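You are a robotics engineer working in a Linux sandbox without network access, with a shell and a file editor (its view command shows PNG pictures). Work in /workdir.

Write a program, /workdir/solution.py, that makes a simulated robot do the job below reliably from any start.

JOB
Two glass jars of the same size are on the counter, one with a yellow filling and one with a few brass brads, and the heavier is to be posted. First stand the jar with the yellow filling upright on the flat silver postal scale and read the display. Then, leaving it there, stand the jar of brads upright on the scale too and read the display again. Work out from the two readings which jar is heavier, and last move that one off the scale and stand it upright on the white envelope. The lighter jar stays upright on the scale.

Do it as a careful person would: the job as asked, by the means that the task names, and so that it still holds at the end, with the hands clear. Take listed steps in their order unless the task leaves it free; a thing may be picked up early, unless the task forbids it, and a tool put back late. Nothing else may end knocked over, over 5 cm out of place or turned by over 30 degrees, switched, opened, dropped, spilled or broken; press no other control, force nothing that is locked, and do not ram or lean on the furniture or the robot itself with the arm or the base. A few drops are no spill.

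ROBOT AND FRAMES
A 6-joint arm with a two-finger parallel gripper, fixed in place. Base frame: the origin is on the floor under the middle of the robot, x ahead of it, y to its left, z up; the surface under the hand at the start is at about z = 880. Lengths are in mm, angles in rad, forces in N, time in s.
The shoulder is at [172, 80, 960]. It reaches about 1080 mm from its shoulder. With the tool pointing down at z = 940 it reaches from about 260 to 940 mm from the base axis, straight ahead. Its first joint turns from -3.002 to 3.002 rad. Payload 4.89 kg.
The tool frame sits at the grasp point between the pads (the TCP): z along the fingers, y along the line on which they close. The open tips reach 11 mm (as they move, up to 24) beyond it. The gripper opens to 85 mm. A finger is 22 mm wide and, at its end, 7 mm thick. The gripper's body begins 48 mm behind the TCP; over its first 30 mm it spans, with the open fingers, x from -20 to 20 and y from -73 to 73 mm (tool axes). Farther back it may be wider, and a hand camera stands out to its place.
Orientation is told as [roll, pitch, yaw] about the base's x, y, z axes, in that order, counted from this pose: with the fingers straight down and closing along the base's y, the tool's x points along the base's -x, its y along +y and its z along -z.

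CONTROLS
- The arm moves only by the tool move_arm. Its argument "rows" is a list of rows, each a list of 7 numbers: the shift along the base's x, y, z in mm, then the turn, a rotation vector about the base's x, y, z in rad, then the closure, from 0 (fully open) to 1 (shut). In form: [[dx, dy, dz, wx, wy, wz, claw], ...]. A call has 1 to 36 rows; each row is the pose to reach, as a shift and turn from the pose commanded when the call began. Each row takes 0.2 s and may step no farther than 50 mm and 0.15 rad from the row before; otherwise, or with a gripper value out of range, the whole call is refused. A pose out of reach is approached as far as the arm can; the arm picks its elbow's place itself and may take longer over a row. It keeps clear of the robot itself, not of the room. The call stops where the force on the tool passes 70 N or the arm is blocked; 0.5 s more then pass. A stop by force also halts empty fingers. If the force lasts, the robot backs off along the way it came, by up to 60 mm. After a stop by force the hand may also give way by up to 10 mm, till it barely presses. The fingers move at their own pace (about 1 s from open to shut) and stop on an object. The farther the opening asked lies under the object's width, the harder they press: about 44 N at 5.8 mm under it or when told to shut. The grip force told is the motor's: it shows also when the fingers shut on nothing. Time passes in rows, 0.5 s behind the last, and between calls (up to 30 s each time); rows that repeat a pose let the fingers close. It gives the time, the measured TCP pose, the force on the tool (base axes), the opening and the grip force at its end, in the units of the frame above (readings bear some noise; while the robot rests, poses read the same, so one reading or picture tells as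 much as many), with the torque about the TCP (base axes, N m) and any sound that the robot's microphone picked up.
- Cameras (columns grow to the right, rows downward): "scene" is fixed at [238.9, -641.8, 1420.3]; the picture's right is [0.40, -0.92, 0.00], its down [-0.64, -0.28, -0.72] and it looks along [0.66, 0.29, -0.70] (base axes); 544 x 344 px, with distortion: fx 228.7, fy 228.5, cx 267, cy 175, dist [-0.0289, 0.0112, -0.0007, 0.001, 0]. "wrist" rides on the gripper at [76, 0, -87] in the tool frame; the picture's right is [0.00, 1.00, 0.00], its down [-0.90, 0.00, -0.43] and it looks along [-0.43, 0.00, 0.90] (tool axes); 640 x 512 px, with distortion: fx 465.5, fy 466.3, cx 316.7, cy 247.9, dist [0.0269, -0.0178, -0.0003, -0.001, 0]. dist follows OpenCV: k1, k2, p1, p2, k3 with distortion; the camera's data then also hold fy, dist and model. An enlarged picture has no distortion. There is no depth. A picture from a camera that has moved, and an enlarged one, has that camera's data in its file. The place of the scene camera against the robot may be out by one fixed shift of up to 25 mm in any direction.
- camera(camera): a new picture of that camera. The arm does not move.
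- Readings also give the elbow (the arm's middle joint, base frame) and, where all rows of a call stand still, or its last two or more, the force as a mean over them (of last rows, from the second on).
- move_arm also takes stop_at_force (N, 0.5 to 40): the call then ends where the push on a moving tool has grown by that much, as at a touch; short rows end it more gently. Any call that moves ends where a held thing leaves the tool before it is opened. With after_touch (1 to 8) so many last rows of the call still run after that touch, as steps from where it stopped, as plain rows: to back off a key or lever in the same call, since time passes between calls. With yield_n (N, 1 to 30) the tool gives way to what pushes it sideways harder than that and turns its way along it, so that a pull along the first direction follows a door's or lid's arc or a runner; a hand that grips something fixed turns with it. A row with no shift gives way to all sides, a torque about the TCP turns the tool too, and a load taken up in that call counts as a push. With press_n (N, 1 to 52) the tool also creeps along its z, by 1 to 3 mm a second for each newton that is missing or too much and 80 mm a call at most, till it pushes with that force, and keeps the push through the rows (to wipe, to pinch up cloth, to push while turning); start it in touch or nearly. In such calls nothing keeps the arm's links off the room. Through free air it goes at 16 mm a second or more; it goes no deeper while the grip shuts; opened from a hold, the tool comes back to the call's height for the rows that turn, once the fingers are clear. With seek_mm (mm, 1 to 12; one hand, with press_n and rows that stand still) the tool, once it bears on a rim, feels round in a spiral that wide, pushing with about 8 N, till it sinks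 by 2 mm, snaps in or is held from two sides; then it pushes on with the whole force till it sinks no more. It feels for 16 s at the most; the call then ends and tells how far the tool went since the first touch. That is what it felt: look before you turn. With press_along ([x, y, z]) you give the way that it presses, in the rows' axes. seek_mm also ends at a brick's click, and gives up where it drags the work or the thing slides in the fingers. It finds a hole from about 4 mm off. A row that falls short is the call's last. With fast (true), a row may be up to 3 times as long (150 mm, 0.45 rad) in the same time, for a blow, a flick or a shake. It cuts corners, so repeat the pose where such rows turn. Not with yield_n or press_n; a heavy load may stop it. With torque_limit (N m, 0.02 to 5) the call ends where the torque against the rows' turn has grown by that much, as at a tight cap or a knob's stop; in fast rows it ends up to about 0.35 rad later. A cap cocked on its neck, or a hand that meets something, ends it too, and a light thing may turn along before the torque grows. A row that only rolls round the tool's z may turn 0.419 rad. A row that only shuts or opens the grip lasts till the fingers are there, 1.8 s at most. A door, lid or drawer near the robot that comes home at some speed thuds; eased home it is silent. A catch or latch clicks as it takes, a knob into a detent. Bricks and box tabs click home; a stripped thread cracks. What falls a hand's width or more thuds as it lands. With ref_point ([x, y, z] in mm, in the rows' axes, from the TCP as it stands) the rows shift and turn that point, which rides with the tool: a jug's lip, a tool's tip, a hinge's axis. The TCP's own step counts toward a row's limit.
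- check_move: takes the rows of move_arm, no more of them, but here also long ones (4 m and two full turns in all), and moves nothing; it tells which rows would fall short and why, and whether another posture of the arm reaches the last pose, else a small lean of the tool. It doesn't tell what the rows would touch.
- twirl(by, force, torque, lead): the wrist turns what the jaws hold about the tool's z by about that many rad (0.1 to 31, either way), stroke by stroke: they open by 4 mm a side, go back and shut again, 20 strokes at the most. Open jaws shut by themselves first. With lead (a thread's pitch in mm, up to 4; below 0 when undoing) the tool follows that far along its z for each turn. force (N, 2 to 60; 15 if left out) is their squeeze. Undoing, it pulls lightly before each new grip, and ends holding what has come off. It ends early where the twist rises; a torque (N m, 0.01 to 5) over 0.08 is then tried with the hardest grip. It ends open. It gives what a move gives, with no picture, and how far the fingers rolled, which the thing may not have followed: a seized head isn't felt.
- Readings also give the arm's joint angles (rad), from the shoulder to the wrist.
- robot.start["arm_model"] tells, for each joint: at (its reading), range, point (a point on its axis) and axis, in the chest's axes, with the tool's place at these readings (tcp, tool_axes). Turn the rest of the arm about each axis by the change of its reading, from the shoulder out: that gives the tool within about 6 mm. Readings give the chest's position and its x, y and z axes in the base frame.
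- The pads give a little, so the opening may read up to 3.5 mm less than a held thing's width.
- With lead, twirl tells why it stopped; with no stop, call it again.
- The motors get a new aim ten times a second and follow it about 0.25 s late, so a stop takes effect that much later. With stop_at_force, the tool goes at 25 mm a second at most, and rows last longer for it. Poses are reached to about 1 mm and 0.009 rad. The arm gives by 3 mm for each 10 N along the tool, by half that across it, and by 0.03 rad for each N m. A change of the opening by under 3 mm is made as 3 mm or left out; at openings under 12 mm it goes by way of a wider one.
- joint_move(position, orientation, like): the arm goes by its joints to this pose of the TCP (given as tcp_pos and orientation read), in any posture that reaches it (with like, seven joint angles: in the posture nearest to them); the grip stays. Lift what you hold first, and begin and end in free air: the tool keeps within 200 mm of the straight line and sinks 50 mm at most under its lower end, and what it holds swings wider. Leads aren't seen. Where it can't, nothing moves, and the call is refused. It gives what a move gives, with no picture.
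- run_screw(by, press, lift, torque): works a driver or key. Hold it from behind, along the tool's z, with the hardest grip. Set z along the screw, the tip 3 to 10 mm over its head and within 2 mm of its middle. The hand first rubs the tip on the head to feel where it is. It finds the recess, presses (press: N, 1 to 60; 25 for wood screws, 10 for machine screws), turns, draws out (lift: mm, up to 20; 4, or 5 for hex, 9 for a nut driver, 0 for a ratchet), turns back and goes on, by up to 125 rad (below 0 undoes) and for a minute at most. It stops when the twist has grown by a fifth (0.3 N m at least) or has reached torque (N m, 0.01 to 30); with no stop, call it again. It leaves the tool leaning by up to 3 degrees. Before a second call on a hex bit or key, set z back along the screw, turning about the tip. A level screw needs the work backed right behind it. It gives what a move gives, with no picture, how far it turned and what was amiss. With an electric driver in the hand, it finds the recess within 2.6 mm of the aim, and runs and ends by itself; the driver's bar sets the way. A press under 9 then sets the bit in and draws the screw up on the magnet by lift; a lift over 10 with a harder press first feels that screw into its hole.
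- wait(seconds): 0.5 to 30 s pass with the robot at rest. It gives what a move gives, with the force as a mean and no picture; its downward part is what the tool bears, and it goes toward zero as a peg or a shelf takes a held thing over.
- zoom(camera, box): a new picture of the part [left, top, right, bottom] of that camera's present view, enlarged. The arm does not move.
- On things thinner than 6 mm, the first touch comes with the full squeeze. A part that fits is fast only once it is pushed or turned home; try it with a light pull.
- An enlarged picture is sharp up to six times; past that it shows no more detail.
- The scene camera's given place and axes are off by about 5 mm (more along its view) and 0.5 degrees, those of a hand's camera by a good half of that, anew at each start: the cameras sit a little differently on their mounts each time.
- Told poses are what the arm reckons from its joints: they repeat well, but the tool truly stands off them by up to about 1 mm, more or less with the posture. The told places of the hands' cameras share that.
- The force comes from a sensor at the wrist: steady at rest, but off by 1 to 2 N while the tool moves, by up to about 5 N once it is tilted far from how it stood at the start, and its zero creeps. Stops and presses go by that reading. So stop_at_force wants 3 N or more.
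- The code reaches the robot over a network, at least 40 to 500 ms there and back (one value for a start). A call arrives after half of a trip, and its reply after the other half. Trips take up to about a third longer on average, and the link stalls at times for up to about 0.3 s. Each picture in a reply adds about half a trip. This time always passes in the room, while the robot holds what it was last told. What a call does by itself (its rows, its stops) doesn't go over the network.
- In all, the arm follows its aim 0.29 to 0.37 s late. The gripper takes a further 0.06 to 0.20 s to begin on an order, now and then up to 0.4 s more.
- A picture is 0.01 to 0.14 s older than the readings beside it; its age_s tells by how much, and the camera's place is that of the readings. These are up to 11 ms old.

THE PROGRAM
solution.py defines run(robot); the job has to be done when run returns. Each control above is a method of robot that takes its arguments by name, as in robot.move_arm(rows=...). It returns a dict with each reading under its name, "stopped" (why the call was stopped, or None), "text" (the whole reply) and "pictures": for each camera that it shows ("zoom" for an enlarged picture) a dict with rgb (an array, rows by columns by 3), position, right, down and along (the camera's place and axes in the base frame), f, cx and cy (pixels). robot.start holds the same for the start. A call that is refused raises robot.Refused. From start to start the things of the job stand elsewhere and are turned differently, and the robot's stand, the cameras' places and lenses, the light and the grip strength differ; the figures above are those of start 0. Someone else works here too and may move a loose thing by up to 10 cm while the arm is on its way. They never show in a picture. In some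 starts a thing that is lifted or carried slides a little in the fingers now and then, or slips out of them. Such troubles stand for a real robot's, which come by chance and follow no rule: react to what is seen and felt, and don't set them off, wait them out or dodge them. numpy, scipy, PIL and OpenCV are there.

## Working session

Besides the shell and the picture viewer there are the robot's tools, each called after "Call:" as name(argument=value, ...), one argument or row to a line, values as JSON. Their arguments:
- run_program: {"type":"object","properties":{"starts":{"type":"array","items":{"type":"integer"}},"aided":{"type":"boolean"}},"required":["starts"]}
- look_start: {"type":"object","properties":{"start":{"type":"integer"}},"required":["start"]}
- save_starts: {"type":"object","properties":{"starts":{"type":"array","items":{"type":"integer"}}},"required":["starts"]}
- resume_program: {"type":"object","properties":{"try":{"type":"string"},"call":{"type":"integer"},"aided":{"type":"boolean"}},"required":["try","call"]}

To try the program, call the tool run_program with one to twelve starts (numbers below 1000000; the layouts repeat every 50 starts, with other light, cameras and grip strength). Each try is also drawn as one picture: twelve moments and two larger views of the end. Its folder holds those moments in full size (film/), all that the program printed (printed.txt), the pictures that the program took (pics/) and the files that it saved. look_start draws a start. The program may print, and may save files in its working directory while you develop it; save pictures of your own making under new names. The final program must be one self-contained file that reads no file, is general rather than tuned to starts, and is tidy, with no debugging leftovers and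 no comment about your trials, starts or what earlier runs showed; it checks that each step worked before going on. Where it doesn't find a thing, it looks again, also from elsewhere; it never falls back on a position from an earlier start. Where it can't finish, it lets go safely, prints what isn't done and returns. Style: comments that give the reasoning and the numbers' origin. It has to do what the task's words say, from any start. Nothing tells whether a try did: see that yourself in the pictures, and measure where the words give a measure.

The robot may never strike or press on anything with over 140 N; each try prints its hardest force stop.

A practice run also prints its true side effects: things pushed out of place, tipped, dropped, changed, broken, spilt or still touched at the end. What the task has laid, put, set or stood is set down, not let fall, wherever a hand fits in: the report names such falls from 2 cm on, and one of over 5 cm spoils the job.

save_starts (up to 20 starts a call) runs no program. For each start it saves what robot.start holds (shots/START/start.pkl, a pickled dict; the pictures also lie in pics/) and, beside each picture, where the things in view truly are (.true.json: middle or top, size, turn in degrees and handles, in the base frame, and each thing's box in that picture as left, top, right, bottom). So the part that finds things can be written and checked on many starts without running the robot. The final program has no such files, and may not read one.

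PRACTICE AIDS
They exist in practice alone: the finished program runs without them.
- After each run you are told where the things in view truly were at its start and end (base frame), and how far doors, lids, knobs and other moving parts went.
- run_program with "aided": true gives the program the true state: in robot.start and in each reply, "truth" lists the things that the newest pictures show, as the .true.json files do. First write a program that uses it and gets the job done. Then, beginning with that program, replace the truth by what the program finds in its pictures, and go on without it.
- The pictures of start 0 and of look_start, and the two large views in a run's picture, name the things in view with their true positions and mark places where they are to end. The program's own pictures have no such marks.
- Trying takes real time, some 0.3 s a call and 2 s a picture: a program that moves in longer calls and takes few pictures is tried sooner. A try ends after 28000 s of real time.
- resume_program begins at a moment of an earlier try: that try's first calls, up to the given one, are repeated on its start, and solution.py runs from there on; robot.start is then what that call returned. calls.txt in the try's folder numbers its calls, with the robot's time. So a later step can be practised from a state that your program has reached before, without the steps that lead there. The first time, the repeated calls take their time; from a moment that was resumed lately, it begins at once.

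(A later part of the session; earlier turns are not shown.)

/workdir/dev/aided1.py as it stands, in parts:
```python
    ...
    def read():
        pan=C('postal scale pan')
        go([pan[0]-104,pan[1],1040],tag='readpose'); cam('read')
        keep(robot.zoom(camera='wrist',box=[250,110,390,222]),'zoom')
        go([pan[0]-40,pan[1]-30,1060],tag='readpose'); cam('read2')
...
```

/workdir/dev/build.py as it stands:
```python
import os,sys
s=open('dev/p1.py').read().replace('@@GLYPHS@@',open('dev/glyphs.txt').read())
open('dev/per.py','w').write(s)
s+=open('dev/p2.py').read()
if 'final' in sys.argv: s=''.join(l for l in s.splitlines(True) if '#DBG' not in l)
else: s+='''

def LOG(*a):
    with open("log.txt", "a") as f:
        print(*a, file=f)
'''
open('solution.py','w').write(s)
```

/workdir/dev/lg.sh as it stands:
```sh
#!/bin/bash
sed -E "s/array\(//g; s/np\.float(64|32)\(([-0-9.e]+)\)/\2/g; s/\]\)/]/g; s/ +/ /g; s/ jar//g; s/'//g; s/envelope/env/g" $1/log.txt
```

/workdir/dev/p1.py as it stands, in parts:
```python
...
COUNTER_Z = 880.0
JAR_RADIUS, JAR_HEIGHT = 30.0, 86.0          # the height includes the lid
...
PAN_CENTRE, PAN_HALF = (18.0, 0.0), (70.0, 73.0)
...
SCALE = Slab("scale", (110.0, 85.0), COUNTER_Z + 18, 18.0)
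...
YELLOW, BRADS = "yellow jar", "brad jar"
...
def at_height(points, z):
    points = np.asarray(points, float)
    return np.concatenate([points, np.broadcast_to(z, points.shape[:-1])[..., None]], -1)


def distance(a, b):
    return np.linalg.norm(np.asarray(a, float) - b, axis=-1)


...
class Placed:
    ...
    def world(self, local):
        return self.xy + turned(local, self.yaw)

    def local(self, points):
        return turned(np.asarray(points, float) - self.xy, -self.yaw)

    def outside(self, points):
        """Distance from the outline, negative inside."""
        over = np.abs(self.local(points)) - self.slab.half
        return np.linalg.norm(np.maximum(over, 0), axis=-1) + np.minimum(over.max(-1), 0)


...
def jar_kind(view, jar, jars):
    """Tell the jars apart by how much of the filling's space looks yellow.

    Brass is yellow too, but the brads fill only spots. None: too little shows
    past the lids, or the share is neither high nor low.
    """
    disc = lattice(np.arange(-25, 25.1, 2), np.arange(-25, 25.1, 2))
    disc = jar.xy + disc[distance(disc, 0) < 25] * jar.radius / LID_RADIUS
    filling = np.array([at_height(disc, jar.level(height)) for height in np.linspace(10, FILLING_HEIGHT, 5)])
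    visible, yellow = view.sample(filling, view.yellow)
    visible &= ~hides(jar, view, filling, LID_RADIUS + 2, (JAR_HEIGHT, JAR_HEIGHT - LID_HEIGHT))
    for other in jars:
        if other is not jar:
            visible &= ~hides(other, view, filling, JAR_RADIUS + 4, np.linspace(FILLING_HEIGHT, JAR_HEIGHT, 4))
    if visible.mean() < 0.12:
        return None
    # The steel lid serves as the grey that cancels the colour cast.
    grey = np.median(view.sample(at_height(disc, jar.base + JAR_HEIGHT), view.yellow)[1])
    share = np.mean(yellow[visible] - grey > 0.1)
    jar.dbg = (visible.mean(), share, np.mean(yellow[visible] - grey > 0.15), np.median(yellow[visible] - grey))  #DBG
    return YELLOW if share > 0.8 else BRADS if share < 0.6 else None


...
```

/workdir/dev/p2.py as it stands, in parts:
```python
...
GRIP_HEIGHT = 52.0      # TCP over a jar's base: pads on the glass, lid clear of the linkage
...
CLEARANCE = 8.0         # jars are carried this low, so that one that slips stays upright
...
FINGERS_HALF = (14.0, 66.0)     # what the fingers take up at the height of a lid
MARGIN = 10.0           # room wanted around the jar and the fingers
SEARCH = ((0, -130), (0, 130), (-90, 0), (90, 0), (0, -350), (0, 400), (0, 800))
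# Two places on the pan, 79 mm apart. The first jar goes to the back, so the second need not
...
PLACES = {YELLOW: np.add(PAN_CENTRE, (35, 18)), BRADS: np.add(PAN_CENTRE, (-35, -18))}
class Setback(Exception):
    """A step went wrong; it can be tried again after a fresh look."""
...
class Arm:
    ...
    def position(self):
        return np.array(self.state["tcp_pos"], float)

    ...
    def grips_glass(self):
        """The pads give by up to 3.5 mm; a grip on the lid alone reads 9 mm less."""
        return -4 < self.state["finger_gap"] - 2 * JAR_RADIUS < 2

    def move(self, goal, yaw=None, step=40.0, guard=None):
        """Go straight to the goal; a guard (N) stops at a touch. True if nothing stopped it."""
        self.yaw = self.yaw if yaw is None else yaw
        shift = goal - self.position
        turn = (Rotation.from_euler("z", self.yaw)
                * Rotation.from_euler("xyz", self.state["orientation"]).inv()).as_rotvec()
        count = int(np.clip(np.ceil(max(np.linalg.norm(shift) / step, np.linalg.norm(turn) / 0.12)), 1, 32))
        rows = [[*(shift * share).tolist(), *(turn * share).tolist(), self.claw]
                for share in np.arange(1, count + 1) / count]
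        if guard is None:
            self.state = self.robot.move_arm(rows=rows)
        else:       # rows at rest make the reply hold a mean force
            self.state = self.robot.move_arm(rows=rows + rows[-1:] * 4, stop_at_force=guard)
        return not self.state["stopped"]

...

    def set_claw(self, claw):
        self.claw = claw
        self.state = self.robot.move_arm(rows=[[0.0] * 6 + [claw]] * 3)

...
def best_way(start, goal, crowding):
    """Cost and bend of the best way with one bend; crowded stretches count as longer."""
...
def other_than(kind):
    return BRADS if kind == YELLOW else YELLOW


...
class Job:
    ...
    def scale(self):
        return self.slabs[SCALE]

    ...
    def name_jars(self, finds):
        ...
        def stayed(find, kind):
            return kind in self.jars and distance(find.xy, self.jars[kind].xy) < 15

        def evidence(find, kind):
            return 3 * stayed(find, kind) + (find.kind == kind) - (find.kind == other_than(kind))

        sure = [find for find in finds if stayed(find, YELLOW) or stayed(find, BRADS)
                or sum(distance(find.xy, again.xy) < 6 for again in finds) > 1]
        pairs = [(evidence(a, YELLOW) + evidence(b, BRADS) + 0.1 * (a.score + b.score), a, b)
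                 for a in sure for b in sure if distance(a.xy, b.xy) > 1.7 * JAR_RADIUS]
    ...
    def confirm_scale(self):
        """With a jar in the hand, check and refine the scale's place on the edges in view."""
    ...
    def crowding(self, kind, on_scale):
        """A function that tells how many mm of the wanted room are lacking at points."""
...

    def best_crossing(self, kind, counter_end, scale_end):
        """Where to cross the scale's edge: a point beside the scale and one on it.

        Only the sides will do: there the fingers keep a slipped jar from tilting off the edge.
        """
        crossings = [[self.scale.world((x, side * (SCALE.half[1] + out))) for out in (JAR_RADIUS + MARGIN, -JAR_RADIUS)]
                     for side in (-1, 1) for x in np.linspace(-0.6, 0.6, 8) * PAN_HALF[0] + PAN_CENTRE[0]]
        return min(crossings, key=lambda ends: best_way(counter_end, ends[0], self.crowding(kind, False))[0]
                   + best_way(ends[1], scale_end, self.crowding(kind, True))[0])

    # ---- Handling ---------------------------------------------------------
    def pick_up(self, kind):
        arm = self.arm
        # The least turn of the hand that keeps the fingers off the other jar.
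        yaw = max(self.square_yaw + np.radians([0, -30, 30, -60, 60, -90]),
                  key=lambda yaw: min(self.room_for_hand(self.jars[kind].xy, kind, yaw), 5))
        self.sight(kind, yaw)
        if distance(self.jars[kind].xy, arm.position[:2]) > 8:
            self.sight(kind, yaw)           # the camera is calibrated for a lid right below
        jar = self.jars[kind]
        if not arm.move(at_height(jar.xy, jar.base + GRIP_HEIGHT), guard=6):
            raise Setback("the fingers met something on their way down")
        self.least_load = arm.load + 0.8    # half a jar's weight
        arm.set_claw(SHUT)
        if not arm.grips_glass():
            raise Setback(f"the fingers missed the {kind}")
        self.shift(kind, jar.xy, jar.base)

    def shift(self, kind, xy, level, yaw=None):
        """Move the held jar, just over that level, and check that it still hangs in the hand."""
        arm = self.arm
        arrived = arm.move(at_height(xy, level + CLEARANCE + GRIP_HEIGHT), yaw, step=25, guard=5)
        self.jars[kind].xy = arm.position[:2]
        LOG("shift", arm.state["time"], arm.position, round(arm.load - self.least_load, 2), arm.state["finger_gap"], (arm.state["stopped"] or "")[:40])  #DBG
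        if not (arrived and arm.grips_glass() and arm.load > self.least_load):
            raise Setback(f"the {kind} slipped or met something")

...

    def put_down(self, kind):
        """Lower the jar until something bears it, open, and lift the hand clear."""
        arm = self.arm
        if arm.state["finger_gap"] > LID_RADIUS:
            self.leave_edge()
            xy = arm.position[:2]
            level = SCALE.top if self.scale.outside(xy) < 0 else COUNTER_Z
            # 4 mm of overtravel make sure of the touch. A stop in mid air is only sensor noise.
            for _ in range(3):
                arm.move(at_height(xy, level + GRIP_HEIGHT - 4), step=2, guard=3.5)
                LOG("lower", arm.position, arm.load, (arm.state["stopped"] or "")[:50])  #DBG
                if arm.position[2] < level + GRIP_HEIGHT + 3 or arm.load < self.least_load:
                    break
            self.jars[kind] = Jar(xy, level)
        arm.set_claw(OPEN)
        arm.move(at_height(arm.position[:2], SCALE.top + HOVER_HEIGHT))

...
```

```bash
cd /workdir; for r in runs/012*; do echo $r $(dev/lg.sh $r | grep -m1 sight | cut -c1-50) $(dev/lg.sh $r | grep -m1 "sight.*brad \[" | cut -c1-45); done; grep -h confirm runs/01[12]*/log.txt | awk '{print $2,$3}' | sort | uniq -c | sort -k3 | head -5; cat runs/012*/log.txt | grep "^shift" | sed -E 's/.*\] //' | awk '$3==""{print $1}' | sort -n | head -8 | xargs
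python - <<'E'
s=open('dev/p1.py').read()
s=s.replace("BRADS if share < 0.6 else None","BRADS if share < 0.5 else None")
open('dev/p1.py','w').write(s)
s=open('dev/p2.py').read()
a=s.index('    def move(self'); b=s.index('    def set_claw')
s=s[:a]+'''    def move(self, *points, yaw=None, step=40.0, guard=None):
        """Go straight from point to point; a guard (N) stops at a touch. True if nothing stopped it."""
        self.yaw = self.yaw if yaw is None else yaw
        turn = (Rotation.from_euler("z", self.yaw)
                * Rotation.from_euler("xyz", self.state["orientation"]).inv()).as_rotvec()
        shifts = [np.zeros(3)]
        for point in points:
            shift = point - self.position
            count = np.ceil(max(distance(shift, shifts[-1]) / step, distance(turn, 0) / 0.12, 1))
            shifts.extend(np.linspace(shifts[-1], shift, int(min(count, 32)) + 1)[1:])
        turns = np.linspace(np.zeros(3), turn, len(shifts))
        rows = np.column_stack([shifts, turns, np.full(len(shifts), self.claw)])[1:].tolist()
        if guard is None:
            self.state = self.robot.move_arm(rows=rows)
        else:       # rows at rest make the reply hold a mean force
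            self.state = self.robot.move_arm(rows=rows + rows[-1:] * 3, stop_at_force=guard)
        return not self.state["stopped"]

    def travel(self, goal, yaw):
        """Take the empty hand up, across and down."""
        top = max(self.position[2], goal[2])
        for point, heading in ((at_height(self.position[:2], top), self.yaw),
                               (at_height(goal[:2], top), yaw), (goal, yaw)):
            there = distance(point, self.position) < 2 and heading == self.yaw
            if not there and not self.move(point, yaw=heading):
                raise Setback(f"the arm was stopped on its way ({self.state['stopped']})")

'''+s[b:]
s=s.replace("MARGIN = 10.0           #","MARGIN = 8.0            #")
s=s.replace('''        def evidence(find, kind):
            return 3 * stayed(find, kind) + (find.kind == kind) - (find.kind == other_than(kind))

        sure = [find for find in finds if stayed(find, YELLOW) or stayed(find, BRADS)
                or sum(distance(find.xy, again.xy) < 6 for again in finds) > 1]
''','''        def kinds_at(find):
            return [again.kind for again in finds if distance(find.xy, again.xy) < 6]

        def evidence(find, kind):
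            kinds = kinds_at(find)
            return 3 * stayed(find, kind) + np.sign(kinds.count(kind) - kinds.count(other_than(kind)))

        sure = [find for find in finds if stayed(find, YELLOW) or stayed(find, BRADS) or len(kinds_at(find)) > 1]
''')
a=s.index('    def best_crossing'); b=s.index('    # ---- Handling')
s=s[:a]+'''    def crossing(self, x, side):
        """Three places for a jar on a line across the scale's side: beside, on the brink, upon.

        Only the sides will do: there the fingers keep a slipped jar from tilting off the edge.
        """
        return [self.scale.world((x, side * (SCALE.half[1] + out)))
                for out in (JAR_RADIUS + MARGIN, JAR_RADIUS - BRINK, -JAR_RADIUS)]

    def best_crossing(self, kind, counter_end, scale_end):
        def cost(places):
            beside, _, upon = places
            return (best_way(counter_end, beside, self.crowding(kind, False))[0]
                    + best_way(upon, scale_end, self.crowding(kind, True))[0])

        along = PAN_CENTRE[0] + np.linspace(-0.6, 0.6, 8) * PAN_HALF[0]
        return min((self.crossing(x, side) for x in along for side in (-1, 1)), key=cost)

'''+s[b:]
s=s.replace('''SEARCH =''','''BRINK = 11.0            # a jar that reaches this far over the scale would land on it
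SEARCH =''')
a=s.index('    def shift(self'); b=s.index('    def put_down')
s=s[:a]+'''    def shift(self, kind, *stops, yaw=None):
        """Move the held jar by stops (place, level under it); check that it still hangs in the hand."""
        arm = self.arm
        points = [at_height(xy, level + CLEARANCE + GRIP_HEIGHT) for xy, level in stops]
        arrived = arm.move(*points, yaw=yaw, step=25, guard=5)
        self.jars[kind].xy = arm.position[:2]
        LOG("shift", arm.state["time"], arm.position, round(arm.load - self.least_load, 2), arm.state["finger_gap"], (arm.state["stopped"] or "")[:40])  #DBG
        if not (arrived and arm.grips_glass() and arm.load > self.least_load):
            raise Setback(f"the {kind} slipped or met something")

    def follow(self, kind, goal, level):
        start = self.jars[kind].xy
        bend = best_way(start, goal, self.crowding(kind, level == SCALE.top))[1]
        self.shift(kind, (bend, level), (goal, level))

    def carry(self, kind, slab):
        """Carry the held jar to its place on the slab, as low as it can go.

        Beside the scale's edge it has to be 18 mm higher, so it does not pause there.
        """
        jar = self.jars[kind]
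        goal = self.scale.world(PLACES[kind]) if slab is SCALE else self.slabs[slab].xy
        if slab is SCALE and jar.base != SCALE.top:
            beside, _, upon = self.best_crossing(kind, jar.xy, goal)
            self.follow(kind, beside, COUNTER_Z)
            if abs(self.arm.yaw - self.square_yaw) > 0.1:
                self.shift(kind, (beside, COUNTER_Z), yaw=self.square_yaw)
            self.confirm_scale()
            self.shift(kind, (beside, SCALE.top), (upon, SCALE.top))
            self.confirm_scale()
        elif slab is not SCALE and jar.base == SCALE.top:
            beside, brink, upon = self.best_crossing(kind, goal, jar.xy)
            self.follow(kind, upon, SCALE.top)
            self.shift(kind, (brink, SCALE.top), yaw=self.square_yaw)
            self.shift(kind, (beside, SCALE.top), (beside, slab.top))
        self.follow(kind, goal, slab.top)

    def leave_edge(self):
        """A jar let go on the scale's edge would topple: first slide it onto or off the scale."""
        arm = self.arm
        overlap = JAR_RADIUS - self.scale.outside(arm.position[:2])
        if not -3 < overlap < 1.5 * JAR_RADIUS:
            return
        x, y = self.scale.local(arm.position[:2])
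        beside, _, upon = self.crossing(x, np.sign(y))
        # A jar that has sunk to its lid, or barely overlaps, is not up on the scale.
        for xy in (upon, beside) if arm.grips_glass() and overlap > BRINK / 2 else (beside,):
            LOG("EDGE", overlap, arm.position, xy, arm.state["finger_gap"])  #DBG
            if arm.move(at_height(xy, arm.position[2] + 1), step=10, guard=8):
                return

'''+s[b:]
s=s.replace("self.shift(kind, jar.xy, jar.base)","self.shift(kind, (jar.xy, jar.base))")
open('dev/p2.py','w').write(s)
E
python dev/build.py
```

```text
runs/012_start10 sight 12.6 yellow [ 549.9 -461.2] [([ 549.2, -458. sight 80.5 brad [ 420.6 -461.7] [([ 419.6, -4
runs/012_start11 sight 14.8 yellow [ 548.1 -459.3] [([ 550.3, -459. sight 100.0 brad [ 419.1 -459.6] [([ 420.8, -
runs/012_start12 sight 12.0 yellow [ 600.8 -460.9] [([ 601. , -460. sight 84.5 brad [ 468.8 -459. ] [([ 470.8, -4
runs/012_start13 sight 14.5 yellow [ 549.2 -461.2] [([ 549.3, -461. sight 89.0 brad [ 418.6 -459.7] [([ 419.5, -4
runs/012_start14 sight 13.3 yellow [ 550.5 -459.5] [([ 548.4, -458. sight 90.0 brad [ 422.3 -459.5] [([ 420.9, -4
runs/012_start15 sight 12.8 yellow [ 549.3 -415.1] [([ 551.2, -411.
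runs/012_start16 sight 11.5 yellow [ 499. -464.6] [([ 498.8, -465.3 sight 78.8 brad [ 370.2 -460.5] [([ 370.1, -4
runs/012_start17 sight 15.1 yellow [ 499.3 -462. ] [([ 499.7, -460. sight 84.2 brad [ 370.3 -461. ] [([ 371.5, -4
      1 0.11 1.0
      4 0.09 1.0
      4 0.1 1.0
      6 0.07 1.0
     11 0.06 1.0
-1.16 -0.73 0.07 0.29 0.47 0.61 0.62 0.66
```

Call:
run_program(
  starts=[15,17,18,19,20,21,22,23],
)

```text
start 15: the program ran to its end; ended at 179 s after 99 calls; force stops 0; side effects: none; picture: runs/013_start15/film.png
truly, at the start (base frame, mm): bell jar middle [550.0, -410.0, 921.0], turned 90.0 degrees; postal scale pan top [588.0, -245.0, 898.0], turned -90.0 degrees; brad jar middle [420.0, -410.0, 921.0], turned 90.0 degrees; envelope middle [448.0, -589.0, 881.0], turned -71.0 degrees; lid middle [420.0, -410.0, 959.0], turned 90.0 degrees; brass brad middle [407.0, -408.0, 892.0], turned -77.0 degrees; brass brad middle [411.0, -420.0, 892.0], turned 28.0 degrees; brass brad middle [415.0, -397.0, 892.0], turned 1.0 degrees; brass brad middle [420.0, -410.0, 892.0], turned 76.0 degrees; brass brad middle [425.0, -423.0, 892.0], turned 47.0 degrees; brass brad middle [429.0, -400.0, 892.0], turned -56.0 degrees; brass brad middle [433.0, -412.0, 892.0], turned 61.0 degrees; lid middle [550.0, -410.0, 959.0], turned 90.0 degrees; postal scale tare button middle [484.0, -300.0, 899.0], slid to -0.0 (shut 0.0, open 2.0)
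truly, at the end (base frame, mm): bell jar middle [621.0, -229.0, 939.0], turned 91.0 degrees; postal scale pan top [588.0, -245.0, 898.0], turned -90.0 degrees; brad jar middle [449.0, -591.0, 924.0], turned 90.0 degrees; envelope middle [448.0, -589.0, 881.0], turned -71.0 degrees; lid middle [621.0, -229.0, 977.0], turned 91.0 degrees; postal scale tare button middle [484.0, -300.0, 899.0], slid to -0.0 (shut 0.0, open 2.0); bag sealer arm middle [625.0, 10.0, 1027.0], turned to -0.0 degrees (shut 0.0, open 24.0); postal scale middle [570.0, -245.0, 889.0], turned -90.0 degrees; wax pellet middle [656.0, -391.0, 888.0], turned 55.0 degrees; pencil sharpener middle [790.0, -300.0, 934.0], turned -90.0 degrees; wax pellet middle [656.0, -415.0, 888.0], turned 108.0 degrees; wax pellet middle [684.0, -391.0, 888.0], turned 55.0 degrees; coloured pencil middle [812.0, -152.0, 957.0], turned 174.0 degrees; wax pellet middle [684.0, -415.0, 888.0], turned 117.0 degrees; wax pellet middle [656.0, -439.0, 888.0], turned 51.0 degrees; wax dish middle [670.0, -415.0, 886.0], turned -90.0 degrees
truly, parts that move: postal scale tare button slides from 0 (shut) to 2 (open) mm: -0 at the start, -0 to -0 on the way, -0 at the end; bag sealer arm turns from 0 (shut) to 24 (open) degrees: -0 at the start, -0 to -0 on the way, -0 at the end; wax warmer power switch slides from 0 (shut) to 14 (open) mm: 0 at the start, 0 to 0 on the way, 0 at the end; shavings tray slides from 0 (shut) to 60 (open) mm: 0 at the start, 0 to 0 on the way, 0 at the end; counter badge drawer slides from 0 (shut) to 330 (open) mm: 0 at the start, 0 to 0 on the way, 0 at the end
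The display read 170 g, then 347 g: the brad jar is the heavier (177 g against 170 g).
Done: the brad jar is on the envelope; the scale shows 170 g.

start 17: the program ran to its end; ended at 188 s after 108 calls; force stops 0; side effects: none; picture: runs/013_start17/film.png
truly, at the start (base frame, mm): bell jar middle [500.0, -460.0, 921.0], turned 90.0 degrees; postal scale pan top [538.0, -295.0, 898.0], turned -90.0 degrees; brad jar middle [370.0, -460.0, 921.0], turned 90.0 degrees; envelope middle [458.0, -634.0, 881.0], turned 175.0 degrees; bag sealer arm middle [575.0, -40.0, 1027.0], turned to -0.0 degrees (shut 0.0, open 24.0); postal scale middle [520.0, -295.0, 889.0], turned -90.0 degrees; postal scale tare button middle [434.0, -350.0, 899.0], slid to -0.0 (shut 0.0, open 2.0); lid middle [500.0, -460.0, 959.0], turned 90.0 degrees; bag sealer middle [600.0, -104.0, 924.0], turned -90.0 degrees; coloured pencil middle [762.0, -202.0, 957.0], turned 174.0 degrees; card sleeve middle [370.0, -100.0, 883.0], turned 180.0 degrees; coloured pencil middle [782.0, -229.0, 958.0], turned -66.0 degrees; lid middle [370.0, -460.0, 959.0], turned 90.0 degrees; pencil sharpener middle [740.0, -350.0, 934.0], turned -90.0 degrees; coloured pencil middle [795.0, -198.0, 957.0], turned 54.0 degrees; wax pellet middle [606.0, -441.0, 888.0], turned 55.0 degrees
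truly, at the end (base frame, mm): bell jar middle [572.0, -277.0, 939.0], turned 85.0 degrees; postal scale pan top [538.0, -295.0, 898.0], turned -90.0 degrees; brad jar middle [457.0, -636.0, 924.0], turned 90.0 degrees; envelope middle [458.0, -634.0, 881.0], turned 175.0 degrees; lid middle [572.0, -277.0, 977.0], turned 85.0 degrees; postal scale tare button middle [434.0, -350.0, 899.0], slid to -0.0 (shut 0.0, open 2.0); bag sealer arm middle [575.0, -40.0, 1027.0], turned to -0.0 degrees (shut 0.0, open 24.0); postal scale middle [520.0, -295.0, 889.0], turned -90.0 degrees; wax pellet middle [606.0, -441.0, 888.0], turned 55.0 degrees; pencil sharpener middle [740.0, -350.0, 934.0], turned -90.0 degrees; wax pellet middle [606.0, -465.0, 888.0], turned 108.0 degrees; wax pellet middle [634.0, -441.0, 888.0], turned 55.0 degrees; coloured pencil middle [762.0, -202.0, 957.0], turned 174.0 degrees; wax pellet middle [634.0, -465.0, 888.0], turned 117.0 degrees; wax pellet middle [606.0, -489.0, 888.0], turned 51.0 degrees; wax dish middle [620.0, -465.0, 886.0], turned -90.0 degrees
truly, parts that move: bag sealer arm turns from 0 (shut) to 24 (open) degrees: -0 at the start, -0 to -0 on the way, -0 at the end; postal scale tare button slides from 0 (shut) to 2 (open) mm: -0 at the start, -0 to -0 on the way, -0 at the end; price labeller print button slides from 0 (shut) to 3 (open) mm: -0 at the start, -0 to -0 on the way, -0 at the end; price labeller six dollar button slides from 0 (shut) to 3 (open) mm: -0 at the start, -0 to -0 on the way, -0 at the end; badge press lever turns from 0 (shut) to 55 (open) degrees: -0 at the start, -0 to -0 on the way, -0 at the end; badge press ram slides from 0 (shut) to 29 (open) mm: -0 at the start, -0 to -0 on the way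, -0 at the end; wax warmer power switch slides from 0 (shut) to 14 (open) mm: 0 at the start, 0 to 0 on the way, 0 at the end; shavings tray slides from 0 (shut) to 60 (open) mm: 0 at the start, 0 to 0 on the way, 0 at the end
The display read 170 g, then 347 g: the brad jar is the heavier (177 g against 170 g).
Done: the brad jar is on the envelope; the scale shows 170 g.

start 18: the program ran to its end; ended at 239 s after 129 calls; force stops 0; side effects: none; picture: runs/013_start18/film.png
truly, at the start (base frame, mm): bell jar middle [600.0, -460.0, 921.0], turned 90.0 degrees; postal scale pan top [638.0, -295.0, 898.0], turned -90.0 degrees; brad jar middle [470.0, -460.0, 921.0], turned 90.0 degrees; envelope middle [467.0, -615.0, 881.0], turned 35.0 degrees; bag sealer arm middle [675.0, -40.0, 1027.0], turned to -0.0 degrees (shut 0.0, open 24.0); card sleeve middle [470.0, -100.0, 883.0], turned -180.0 degrees; bag sealer middle [700.0, -103.0, 924.0], turned -90.0 degrees; price labeller print button middle [534.0, 78.0, 923.0], slid to -0.0 (shut 0.0, open 3.0); price labeller six dollar button middle [498.0, 72.0, 923.0], slid to -0.0 (shut 0.0, open 3.0); price labeller five dollar button middle [498.0, 104.0, 923.0], slid to -0.0 (shut 0.0, open 3.0); postal scale middle [620.0, -295.0, 889.0], turned -90.0 degrees; price labeller middle [550.0, 153.0, 925.0], turned -90.0 degrees; price labeller four dollar button middle [498.0, 136.0, 923.0], slid to -0.0 (shut 0.0, open 3.0); postal scale tare button middle [534.0, -350.0, 899.0], slid to -0.0 (shut 0.0, open 2.0); price labeller three dollar button middle [498.0, 168.0, 923.0], slid to -0.0 (shut 0.0, open 3.0); lid middle [600.0, -460.0, 959.0], turned 90.0 degrees
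truly, at the end (base frame, mm): bell jar middle [675.0, -277.0, 939.0], turned 89.0 degrees; postal scale pan top [638.0, -295.0, 898.0], turned -90.0 degrees; brad jar middle [470.0, -615.0, 924.0], turned 83.0 degrees; envelope middle [467.0, -615.0, 881.0], turned 35.0 degrees; lid middle [675.0, -277.0, 977.0], turned 89.0 degrees; bag sealer arm middle [675.0, -40.0, 1027.0], turned to -0.0 degrees (shut 0.0, open 24.0); postal scale tare button middle [534.0, -350.0, 899.0], slid to -0.0 (shut 0.0, open 2.0); postal scale middle [620.0, -295.0, 889.0], turned -90.0 degrees; pencil sharpener middle [840.0, -350.0, 934.0], turned -90.0 degrees; wax pellet middle [706.0, -441.0, 888.0], turned 55.0 degrees; wax pellet middle [706.0, -465.0, 888.0], turned 108.0 degrees; wax pellet middle [734.0, -441.0, 888.0], turned 55.0 degrees; coloured pencil middle [862.0, -202.0, 957.0], turned 174.0 degrees; wax pellet middle [734.0, -465.0, 888.0], turned 117.0 degrees; wax pellet middle [706.0, -489.0, 888.0], turned 51.0 degrees; wax dish middle [720.0, -465.0, 886.0], turned -90.0 degrees
truly, parts that move: bag sealer arm turns from 0 (shut) to 24 (open) degrees: -0 at the start, -0 to -0 on the way, -0 at the end; price labeller print button slides from 0 (shut) to 3 (open) mm: -0 at the start, -0 to -0 on the way, -0 at the end; price labeller six dollar button slides from 0 (shut) to 3 (open) mm: -0 at the start, -0 to -0 on the way, -0 at the end; price labeller five dollar button slides from 0 (shut) to 3 (open) mm: -0 at the start, -0 to -0 on the way, -0 at the end; price labeller four dollar button slides from 0 (shut) to 3 (open) mm: -0 at the start, -0 to -0 on the way, -0 at the end; postal scale tare button slides from 0 (shut) to 2 (open) mm: -0 at the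 start, -0 to -0 on the way, -0 at the end; price labeller three dollar button slides from 0 (shut) to 3 (open) mm: -0 at the start, -0 to -0 on the way, -0 at the end; badge press lever turns from 0 (shut) to 55 (open) degrees: -0 at the start, -0 to -0 on the way, -0 at the end
Once more: the brad jar slipped or met something.
The display read 170 g, then 347 g: the brad jar is the heavier (177 g against 170 g).
Done: the brad jar is on the envelope; the scale shows 170 g.

start 19: the program ran to its end; ended at 175 s after 99 calls; force stops 0; side effects: none; picture: runs/013_start19/film.png
truly, at the start (base frame, mm): bell jar middle [550.0, -510.0, 921.0], turned 90.0 degrees; postal scale pan top [588.0, -345.0, 898.0], turned -90.0 degrees; brad jar middle [420.0, -510.0, 921.0], turned 90.0 degrees; envelope middle [504.0, -666.0, 881.0], turned 97.0 degrees; lid middle [420.0, -510.0, 959.0], turned 90.0 degrees; lid middle [550.0, -510.0, 959.0], turned 90.0 degrees; postal scale tare button middle [484.0, -400.0, 899.0], slid to -0.0 (shut 0.0, open 2.0); postal scale middle [570.0, -345.0, 889.0], turned -90.0 degrees; brass brad middle [429.0, -500.0, 892.0], turned -56.0 degrees; brass brad middle [416.0, -497.0, 892.0], turned 1.0 degrees; brass brad middle [420.0, -510.0, 892.0], turned 76.0 degrees; brass brad middle [407.0, -507.0, 892.0], turned -77.0 degrees; wax pellet middle [656.0, -491.0, 888.0], turned 55.0 degrees; wax pellet middle [656.0, -515.0, 888.0], turned 108.0 degrees; wax pellet middle [684.0, -491.0, 888.0], turned 55.0 degrees; wax pellet middle [656.0, -539.0, 888.0], turned 51.0 degrees
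truly, at the end (base frame, mm): bell jar middle [622.0, -329.0, 939.0], turned 90.0 degrees; postal scale pan top [588.0, -345.0, 898.0], turned -90.0 degrees; brad jar middle [505.0, -670.0, 924.0], turned 94.0 degrees; envelope middle [504.0, -666.0, 881.0], turned 97.0 degrees; lid middle [622.0, -329.0, 977.0], turned 90.0 degrees; postal scale tare button middle [484.0, -400.0, 899.0], slid to -0.0 (shut 0.0, open 2.0); bag sealer arm middle [625.0, -90.0, 1027.0], turned to -0.0 degrees (shut 0.0, open 24.0); postal scale middle [570.0, -345.0, 889.0], turned -90.0 degrees; wax pellet middle [656.0, -491.0, 888.0], turned 55.0 degrees; pencil sharpener middle [790.0, -400.0, 934.0], turned -90.0 degrees; wax pellet middle [656.0, -515.0, 888.0], turned 108.0 degrees; lid middle [505.0, -670.0, 961.0], turned 94.0 degrees; wax pellet middle [684.0, -491.0, 888.0], turned 55.0 degrees; coloured pencil middle [812.0, -252.0, 957.0], turned 174.0 degrees; wax pellet middle [684.0, -515.0, 888.0], turned 117.0 degrees; wax pellet middle [656.0, -539.0, 888.0], turned 51.0 degrees
truly, parts that move: postal scale tare button slides from 0 (shut) to 2 (open) mm: -0 at the start, -0 to -0 on the way, -0 at the end; bag sealer arm turns from 0 (shut) to 24 (open) degrees: -0 at the start, -0 to -0 on the way, -0 at the end; badge press lever turns from 0 (shut) to 55 (open) degrees: -0 at the start, -0 to -0 on the way, -0 at the end; wax warmer power switch slides from 0 (shut) to 14 (open) mm: 0 at the start, 0 to 0 on the way, 0 at the end; badge press ram slides from 0 (shut) to 29 (open) mm: -0 at the start, -0 to -0 on the way, -0 at the end; shavings tray slides from 0 (shut) to 60 (open) mm: 0 at the start, 0 to 0 on the way, 0 at the end; badge die tray slides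 from 0 (shut) to 125 (open) mm: 0 at the start, 0 to 0 on the way, 0 at the end; counter badge drawer slides from 0 (shut) to 330 (open) mm: 0 at the start, 0 to 0 on the way, 0 at the end
The display read 170 g, then 347 g: the brad jar is the heavier (177 g against 170 g).
Done: the brad jar is on the envelope; the scale shows 170 g.

start 20: the program ran to its end; ended at 199 s after 98 calls; force stops 0; side effects: none; picture: runs/013_start20/film.png
truly, at the start (base frame, mm): bell jar middle [550.0, -510.0, 921.0], turned 90.0 degrees; postal scale pan top [588.0, -345.0, 898.0], turned -90.0 degrees; brad jar middle [420.0, -510.0, 921.0], turned 90.0 degrees; envelope middle [473.0, -678.0, 881.0], turned -11.0 degrees; bag sealer arm middle [625.0, -90.0, 1027.0], turned to -0.0 degrees (shut 0.0, open 24.0); postal scale tare button middle [484.0, -400.0, 899.0], slid to -0.0 (shut 0.0, open 2.0); postal scale middle [570.0, -345.0, 889.0], turned -90.0 degrees; lid middle [420.0, -510.0, 959.0], turned 90.0 degrees; lid middle [550.0, -510.0, 959.0], turned 90.0 degrees; card sleeve middle [420.0, -150.0, 883.0], turned -180.0 degrees; bag sealer middle [650.0, -153.0, 924.0], turned -90.0 degrees; brass brad middle [429.0, -500.0, 892.0], turned -56.0 degrees; brass brad middle [416.0, -497.0, 892.0], turned 1.0 degrees; brass brad middle [433.0, -512.0, 892.0], turned 61.0 degrees; brass brad middle [420.0, -510.0, 892.0], turned 76.0 degrees; brass brad middle [407.0, -507.0, 892.0], turned -77.0 degrees
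truly, at the end (base frame, mm): bell jar middle [620.0, -323.0, 939.0], turned 90.0 degrees; postal scale pan top [588.0, -345.0, 898.0], turned -90.0 degrees; brad jar middle [472.0, -674.0, 924.0], turned 90.0 degrees; envelope middle [473.0, -678.0, 881.0], turned -11.0 degrees; lid middle [620.0, -323.0, 977.0], turned 90.0 degrees; bag sealer arm middle [625.0, -90.0, 1027.0], turned to -0.0 degrees (shut 0.0, open 24.0); postal scale tare button middle [484.0, -400.0, 899.0], slid to -0.0 (shut 0.0, open 2.0); postal scale middle [570.0, -345.0, 889.0], turned -90.0 degrees; wax pellet middle [656.0, -491.0, 888.0], turned 55.0 degrees; pencil sharpener middle [790.0, -400.0, 934.0], turned -90.0 degrees; wax pellet middle [656.0, -515.0, 888.0], turned 108.0 degrees; wax pellet middle [684.0, -491.0, 888.0], turned 55.0 degrees; coloured pencil middle [812.0, -252.0, 957.0], turned 174.0 degrees
truly, parts that move: bag sealer arm turns from 0 (shut) to 24 (open) degrees: -0 at the start, -0 to -0 on the way, -0 at the end; postal scale tare button slides from 0 (shut) to 2 (open) mm: -0 at the start, -0 to -0 on the way, -0 at the end; badge press lever turns from 0 (shut) to 55 (open) degrees: -0 at the start, -0 to -0 on the way, -0 at the end; wax warmer power switch slides from 0 (shut) to 14 (open) mm: 0 at the start, 0 to 0 on the way, 0 at the end; shavings tray slides from 0 (shut) to 60 (open) mm: 0 at the start, 0 to 0 on the way, 0 at the end; badge press ram slides from 0 (shut) to 29 (open) mm: -0 at the start, -0 to -0 on the way, -0 at the end; badge die tray slides from 0 (shut) to 125 (open) mm: 0 at the start, 0 to 0 on the way, 0 at the end; counter badge drawer slides from 0 (shut) to 330 (open) mm: 0 at the start, 0 to 0 on the way, 0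 at the end
The display read 170 g, then 347 g: the brad jar is the heavier (177 g against 170 g).
Done: the brad jar is on the envelope; the scale shows 170 g.

start 21: the program ran to its end; ended at 218 s after 115 calls; force stops 0; side effects: none; picture: runs/013_start21/film.png
truly, at the start (base frame, mm): bell jar middle [500.0, -460.0, 921.0], turned 90.0 degrees; postal scale pan top [538.0, -295.0, 898.0], turned -90.0 degrees; brad jar middle [370.0, -460.0, 921.0], turned 90.0 degrees; envelope middle [501.0, -592.0, 881.0], turned -86.0 degrees; lid middle [370.0, -460.0, 959.0], turned 90.0 degrees; brass brad middle [357.0, -457.0, 892.0], turned -77.0 degrees; brass brad middle [361.0, -470.0, 892.0], turned 28.0 degrees; brass brad middle [366.0, -447.0, 892.0], turned 1.0 degrees; brass brad middle [370.0, -460.0, 892.0], turned 76.0 degrees; brass brad middle [375.0, -473.0, 892.0], turned 47.0 degrees; brass brad middle [379.0, -450.0, 892.0], turned -56.0 degrees; brass brad middle [383.0, -462.0, 892.0], turned 61.0 degrees
truly, at the end (base frame, mm): bell jar middle [574.0, -276.0, 939.0], turned 95.0 degrees; postal scale pan top [538.0, -295.0, 898.0], turned -90.0 degrees; brad jar middle [502.0, -592.0, 924.0], turned 81.0 degrees; envelope middle [501.0, -592.0, 881.0], turned -86.0 degrees; lid middle [574.0, -276.0, 977.0], turned 95.0 degrees; bag sealer arm middle [575.0, -40.0, 1027.0], turned to -0.0 degrees (shut 0.0, open 24.0); postal scale tare button middle [434.0, -350.0, 899.0], slid to -0.0 (shut 0.0, open 2.0); postal scale middle [520.0, -295.0, 889.0], turned -90.0 degrees; lid middle [502.0, -592.0, 961.0], turned 81.0 degrees; wax pellet middle [606.0, -441.0, 888.0], turned 55.0 degrees; pencil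 sharpener middle [740.0, -350.0, 934.0], turned -90.0 degrees; wax pellet middle [606.0, -465.0, 888.0], turned 108.0 degrees; wax pellet middle [634.0, -441.0, 888.0], turned 55.0 degrees; coloured pencil middle [762.0, -202.0, 957.0], turned 174.0 degrees; wax pellet middle [634.0, -465.0, 888.0], turned 117.0 degrees; wax pellet middle [606.0, -489.0, 888.0], turned 51.0 degrees
truly, parts that move: bag sealer arm turns from 0 (shut) to 24 (open) degrees: -0 at the start, -0 to -0 on the way, -0 at the end; postal scale tare button slides from 0 (shut) to 2 (open) mm: -0 at the start, -0 to -0 on the way, -0 at the end; wax warmer power switch slides from 0 (shut) to 14 (open) mm: 0 at the start, 0 to 0 on the way, 0 at the end; shavings tray slides from 0 (shut) to 60 (open) mm: 0 at the start, 0 to 0 on the way, 0 at the end; badge press ram slides from 0 (shut) to 29 (open) mm: -0 at the start, -0 to -0 on the way, -0 at the end
Once more: the yellow jar slipped or met something.
The display read 170 g, then 347 g: the brad jar is the heavier (177 g against 170 g).
Once more: the brad jar slipped or met something.
Done: the brad jar is on the envelope; the scale shows 170 g.

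start 22: the program ran to its end; ended at 167 s after 88 calls; force stops 0; side effects: none; picture: runs/013_start22/film.png
truly, at the start (base frame, mm): bell jar middle [550.0, -460.0, 921.0], turned 90.0 degrees; postal scale pan top [588.0, -295.0, 898.0], turned -90.0 degrees; brad jar middle [420.0, -460.0, 921.0], turned 90.0 degrees; envelope middle [528.0, -626.0, 881.0], turned 94.0 degrees; bag sealer arm middle [625.0, -40.0, 1027.0], turned to -0.0 degrees (shut 0.0, open 24.0); price labeller print button middle [484.0, 78.0, 923.0], slid to -0.0 (shut 0.0, open 3.0); price labeller six dollar button middle [448.0, 72.0, 923.0], slid to -0.0 (shut 0.0, open 3.0); price labeller five dollar button middle [448.0, 104.0, 923.0], slid to -0.0 (shut 0.0, open 3.0); price labeller middle [500.0, 153.0, 925.0], turned -90.0 degrees; price labeller four dollar button middle [448.0, 136.0, 923.0], slid to -0.0 (shut 0.0, open 3.0); price labeller power switch middle [488.0, 167.0, 926.0], slid to 0.0 (shut 0.0, open 14.0); price labeller three dollar button middle [448.0, 168.0, 923.0], slid to -0.0 (shut 0.0, open 3.0); bag sealer middle [650.0, -103.0, 924.0], turned -90.0 degrees; card sleeve middle [420.0, -100.0, 883.0], turned -180.0 degrees; price labeller cord middle [789.0, 109.0, 900.0]; photo printer print button middle [658.0, 370.0, 958.0], slid to -0.0 (shut 0.0, open 3.0)
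truly, at the end (base frame, mm): bell jar middle [622.0, -277.0, 939.0], turned 90.0 degrees; postal scale pan top [588.0, -295.0, 898.0], turned -90.0 degrees; brad jar middle [528.0, -626.0, 924.0], turned 90.0 degrees; envelope middle [528.0, -626.0, 881.0], turned 94.0 degrees; lid middle [622.0, -277.0, 977.0], turned 90.0 degrees; bag sealer arm middle [625.0, -40.0, 1027.0], turned to -0.0 degrees (shut 0.0, open 24.0); postal scale tare button middle [484.0, -350.0, 899.0], slid to -0.0 (shut 0.0, open 2.0); postal scale middle [570.0, -295.0, 889.0], turned -90.0 degrees; wax pellet middle [656.0, -441.0, 888.0], turned 55.0 degrees; pencil sharpener middle [790.0, -350.0, 934.0], turned -90.0 degrees; wax pellet middle [656.0, -465.0, 888.0], turned 108.0 degrees; wax pellet middle [684.0, -441.0, 888.0], turned 55.0 degrees; lid middle [528.0, -626.0, 961.0], turned 90.0 degrees; coloured pencil middle [812.0, -202.0, 957.0], turned 174.0 degrees; wax pellet middle [684.0, -465.0, 888.0], turned 117.0 degrees; wax pellet middle [656.0, -489.0, 888.0], turned 51.0 degrees
truly, parts that move: bag sealer arm turns from 0 (shut) to 24 (open) degrees: -0 at the start, -0 to -0 on the way, -0 at the end; price labeller print button slides from 0 (shut) to 3 (open) mm: -0 at the start, -0 to -0 on the way, -0 at the end; price labeller six dollar button slides from 0 (shut) to 3 (open) mm: -0 at the start, -0 to -0 on the way, -0 at the end; price labeller five dollar button slides from 0 (shut) to 3 (open) mm: -0 at the start, -0 to -0 on the way, -0 at the end; price labeller four dollar button slides from 0 (shut) to 3 (open) mm: -0 at the start, -0 to -0 on the way, -0 at the end; price labeller power switch slides from 0 (shut) to 14 (open) mm: 0 at the start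, 0 to 0 on the way, 0 at the end; price labeller three dollar button slides from 0 (shut) to 3 (open) mm: -0 at the start, -0 to -0 on the way, -0 at the end; photo printer print button slides from 0 (shut) to 3 (open) mm: -0 at the start, -0 to -0 on the way, -0 at the end
The display read 170 g, then 347 g: the brad jar is the heavier (177 g against 170 g).
Done: the brad jar is on the envelope; the scale shows 170 g.

start 23: the program ran to its end; ended at 176 s after 98 calls; force stops 0; side effects: none; picture: runs/013_start23/film.png
truly, at the start (base frame, mm): bell jar middle [550.0, -410.0, 921.0], turned 90.0 degrees; postal scale pan top [588.0, -245.0, 898.0], turned -90.0 degrees; brad jar middle [420.0, -410.0, 921.0], turned 90.0 degrees; envelope middle [466.0, -577.0, 881.0], turned -63.0 degrees; bag sealer arm middle [625.0, 10.0, 1027.0], turned to -0.0 degrees (shut 0.0, open 24.0); postal scale middle [570.0, -245.0, 889.0], turned -90.0 degrees; postal scale tare button middle [484.0, -300.0, 899.0], slid to -0.0 (shut 0.0, open 2.0); bag sealer middle [650.0, -53.0, 924.0], turned -90.0 degrees; card sleeve middle [420.0, -50.0, 883.0], turned -180.0 degrees; lid middle [550.0, -410.0, 959.0], turned 90.0 degrees; lid middle [420.0, -410.0, 959.0], turned 90.0 degrees; coloured pencil middle [812.0, -152.0, 957.0], turned 174.0 degrees; coloured pencil middle [832.0, -179.0, 958.0], turned -66.0 degrees; pencil sharpener middle [790.0, -300.0, 934.0], turned -90.0 degrees; wax pellet middle [656.0, -391.0, 888.0], turned 55.0 degrees; coloured pencil middle [846.0, -148.0, 957.0], turned 54.0 degrees
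truly, at the end (base frame, mm): bell jar middle [622.0, -228.0, 939.0], turned 90.0 degrees; postal scale pan top [588.0, -245.0, 898.0], turned -90.0 degrees; brad jar middle [466.0, -577.0, 924.0], turned 90.0 degrees; envelope middle [466.0, -577.0, 881.0], turned -63.0 degrees; lid middle [622.0, -228.0, 977.0], turned 90.0 degrees; postal scale tare button middle [484.0, -300.0, 899.0], slid to -0.0 (shut 0.0, open 2.0); bag sealer arm middle [625.0, 10.0, 1027.0], turned to -0.0 degrees (shut 0.0, open 24.0); postal scale middle [570.0, -245.0, 889.0], turned -90.0 degrees; wax pellet middle [656.0, -391.0, 888.0], turned 55.0 degrees; pencil sharpener middle [790.0, -300.0, 934.0], turned -90.0 degrees; wax pellet middle [656.0, -415.0, 888.0], turned 108.0 degrees; wax pellet middle [684.0, -391.0, 888.0], turned 55.0 degrees; coloured pencil middle [812.0, -152.0, 957.0], turned 174.0 degrees; wax pellet middle [684.0, -415.0, 888.0], turned 117.0 degrees; wax pellet middle [656.0, -439.0, 888.0], turned 51.0 degrees; wax dish middle [670.0, -415.0, 886.0], turned -90.0 degrees
truly, parts that move: bag sealer arm turns from 0 (shut) to 24 (open) degrees: -0 at the start, -0 to -0 on the way, -0 at the end; postal scale tare button slides from 0 (shut) to 2 (open) mm: -0 at the start, -0 to -0 on the way, -0 at the end; badge press lever turns from 0 (shut) to 55 (open) degrees: -0 at the start, -0 to -0 on the way, -0 at the end; wax warmer power switch slides from 0 (shut) to 14 (open) mm: 0 at the start, 0 to 0 on the way, 0 at the end; shavings tray slides from 0 (shut) to 60 (open) mm: 0 at the start, 0 to 0 on the way, 0 at the end; counter badge drawer slides from 0 (shut) to 330 (open) mm: 0 at the start, 0 to 0 on the way, 0 at the end; badge die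 tray slides from 0 (shut) to 125 (open) mm: 0 at the start, 0 to 0 on the way, 0 at the end; badge press ram slides from 0 (shut) to 29 (open) mm: -0 at the start, -0 to -0 on the way, -0 at the end
The display read 170 g, then 347 g: the brad jar is the heavier (177 g against 170 g).
Done: the brad jar is on the envelope; the scale shows 170 g.
```

```bash
cd /workdir; ls; ls runs | tail -30; wc -l dev/p1.py dev/p2.py solution.py
```

```text
dev
pics
runs
shots
solution.py
start0
007_start3
008_start0
008_start1
008_start2
008_start4
008_start5
008_start6
009_start7
009_start8
010_start5
011_start0
011_start1
011_start2
011_start9
012_start10
012_start11
012_start12
012_start13
012_start14
012_start15
012_start16
012_start17
013_start15
013_start17
013_start18
013_start19
013_start20
013_start21
013_start22
013_start23
  457 dev/p1.py
  410 dev/p2.py
  912 solution.py
 1779 total
```

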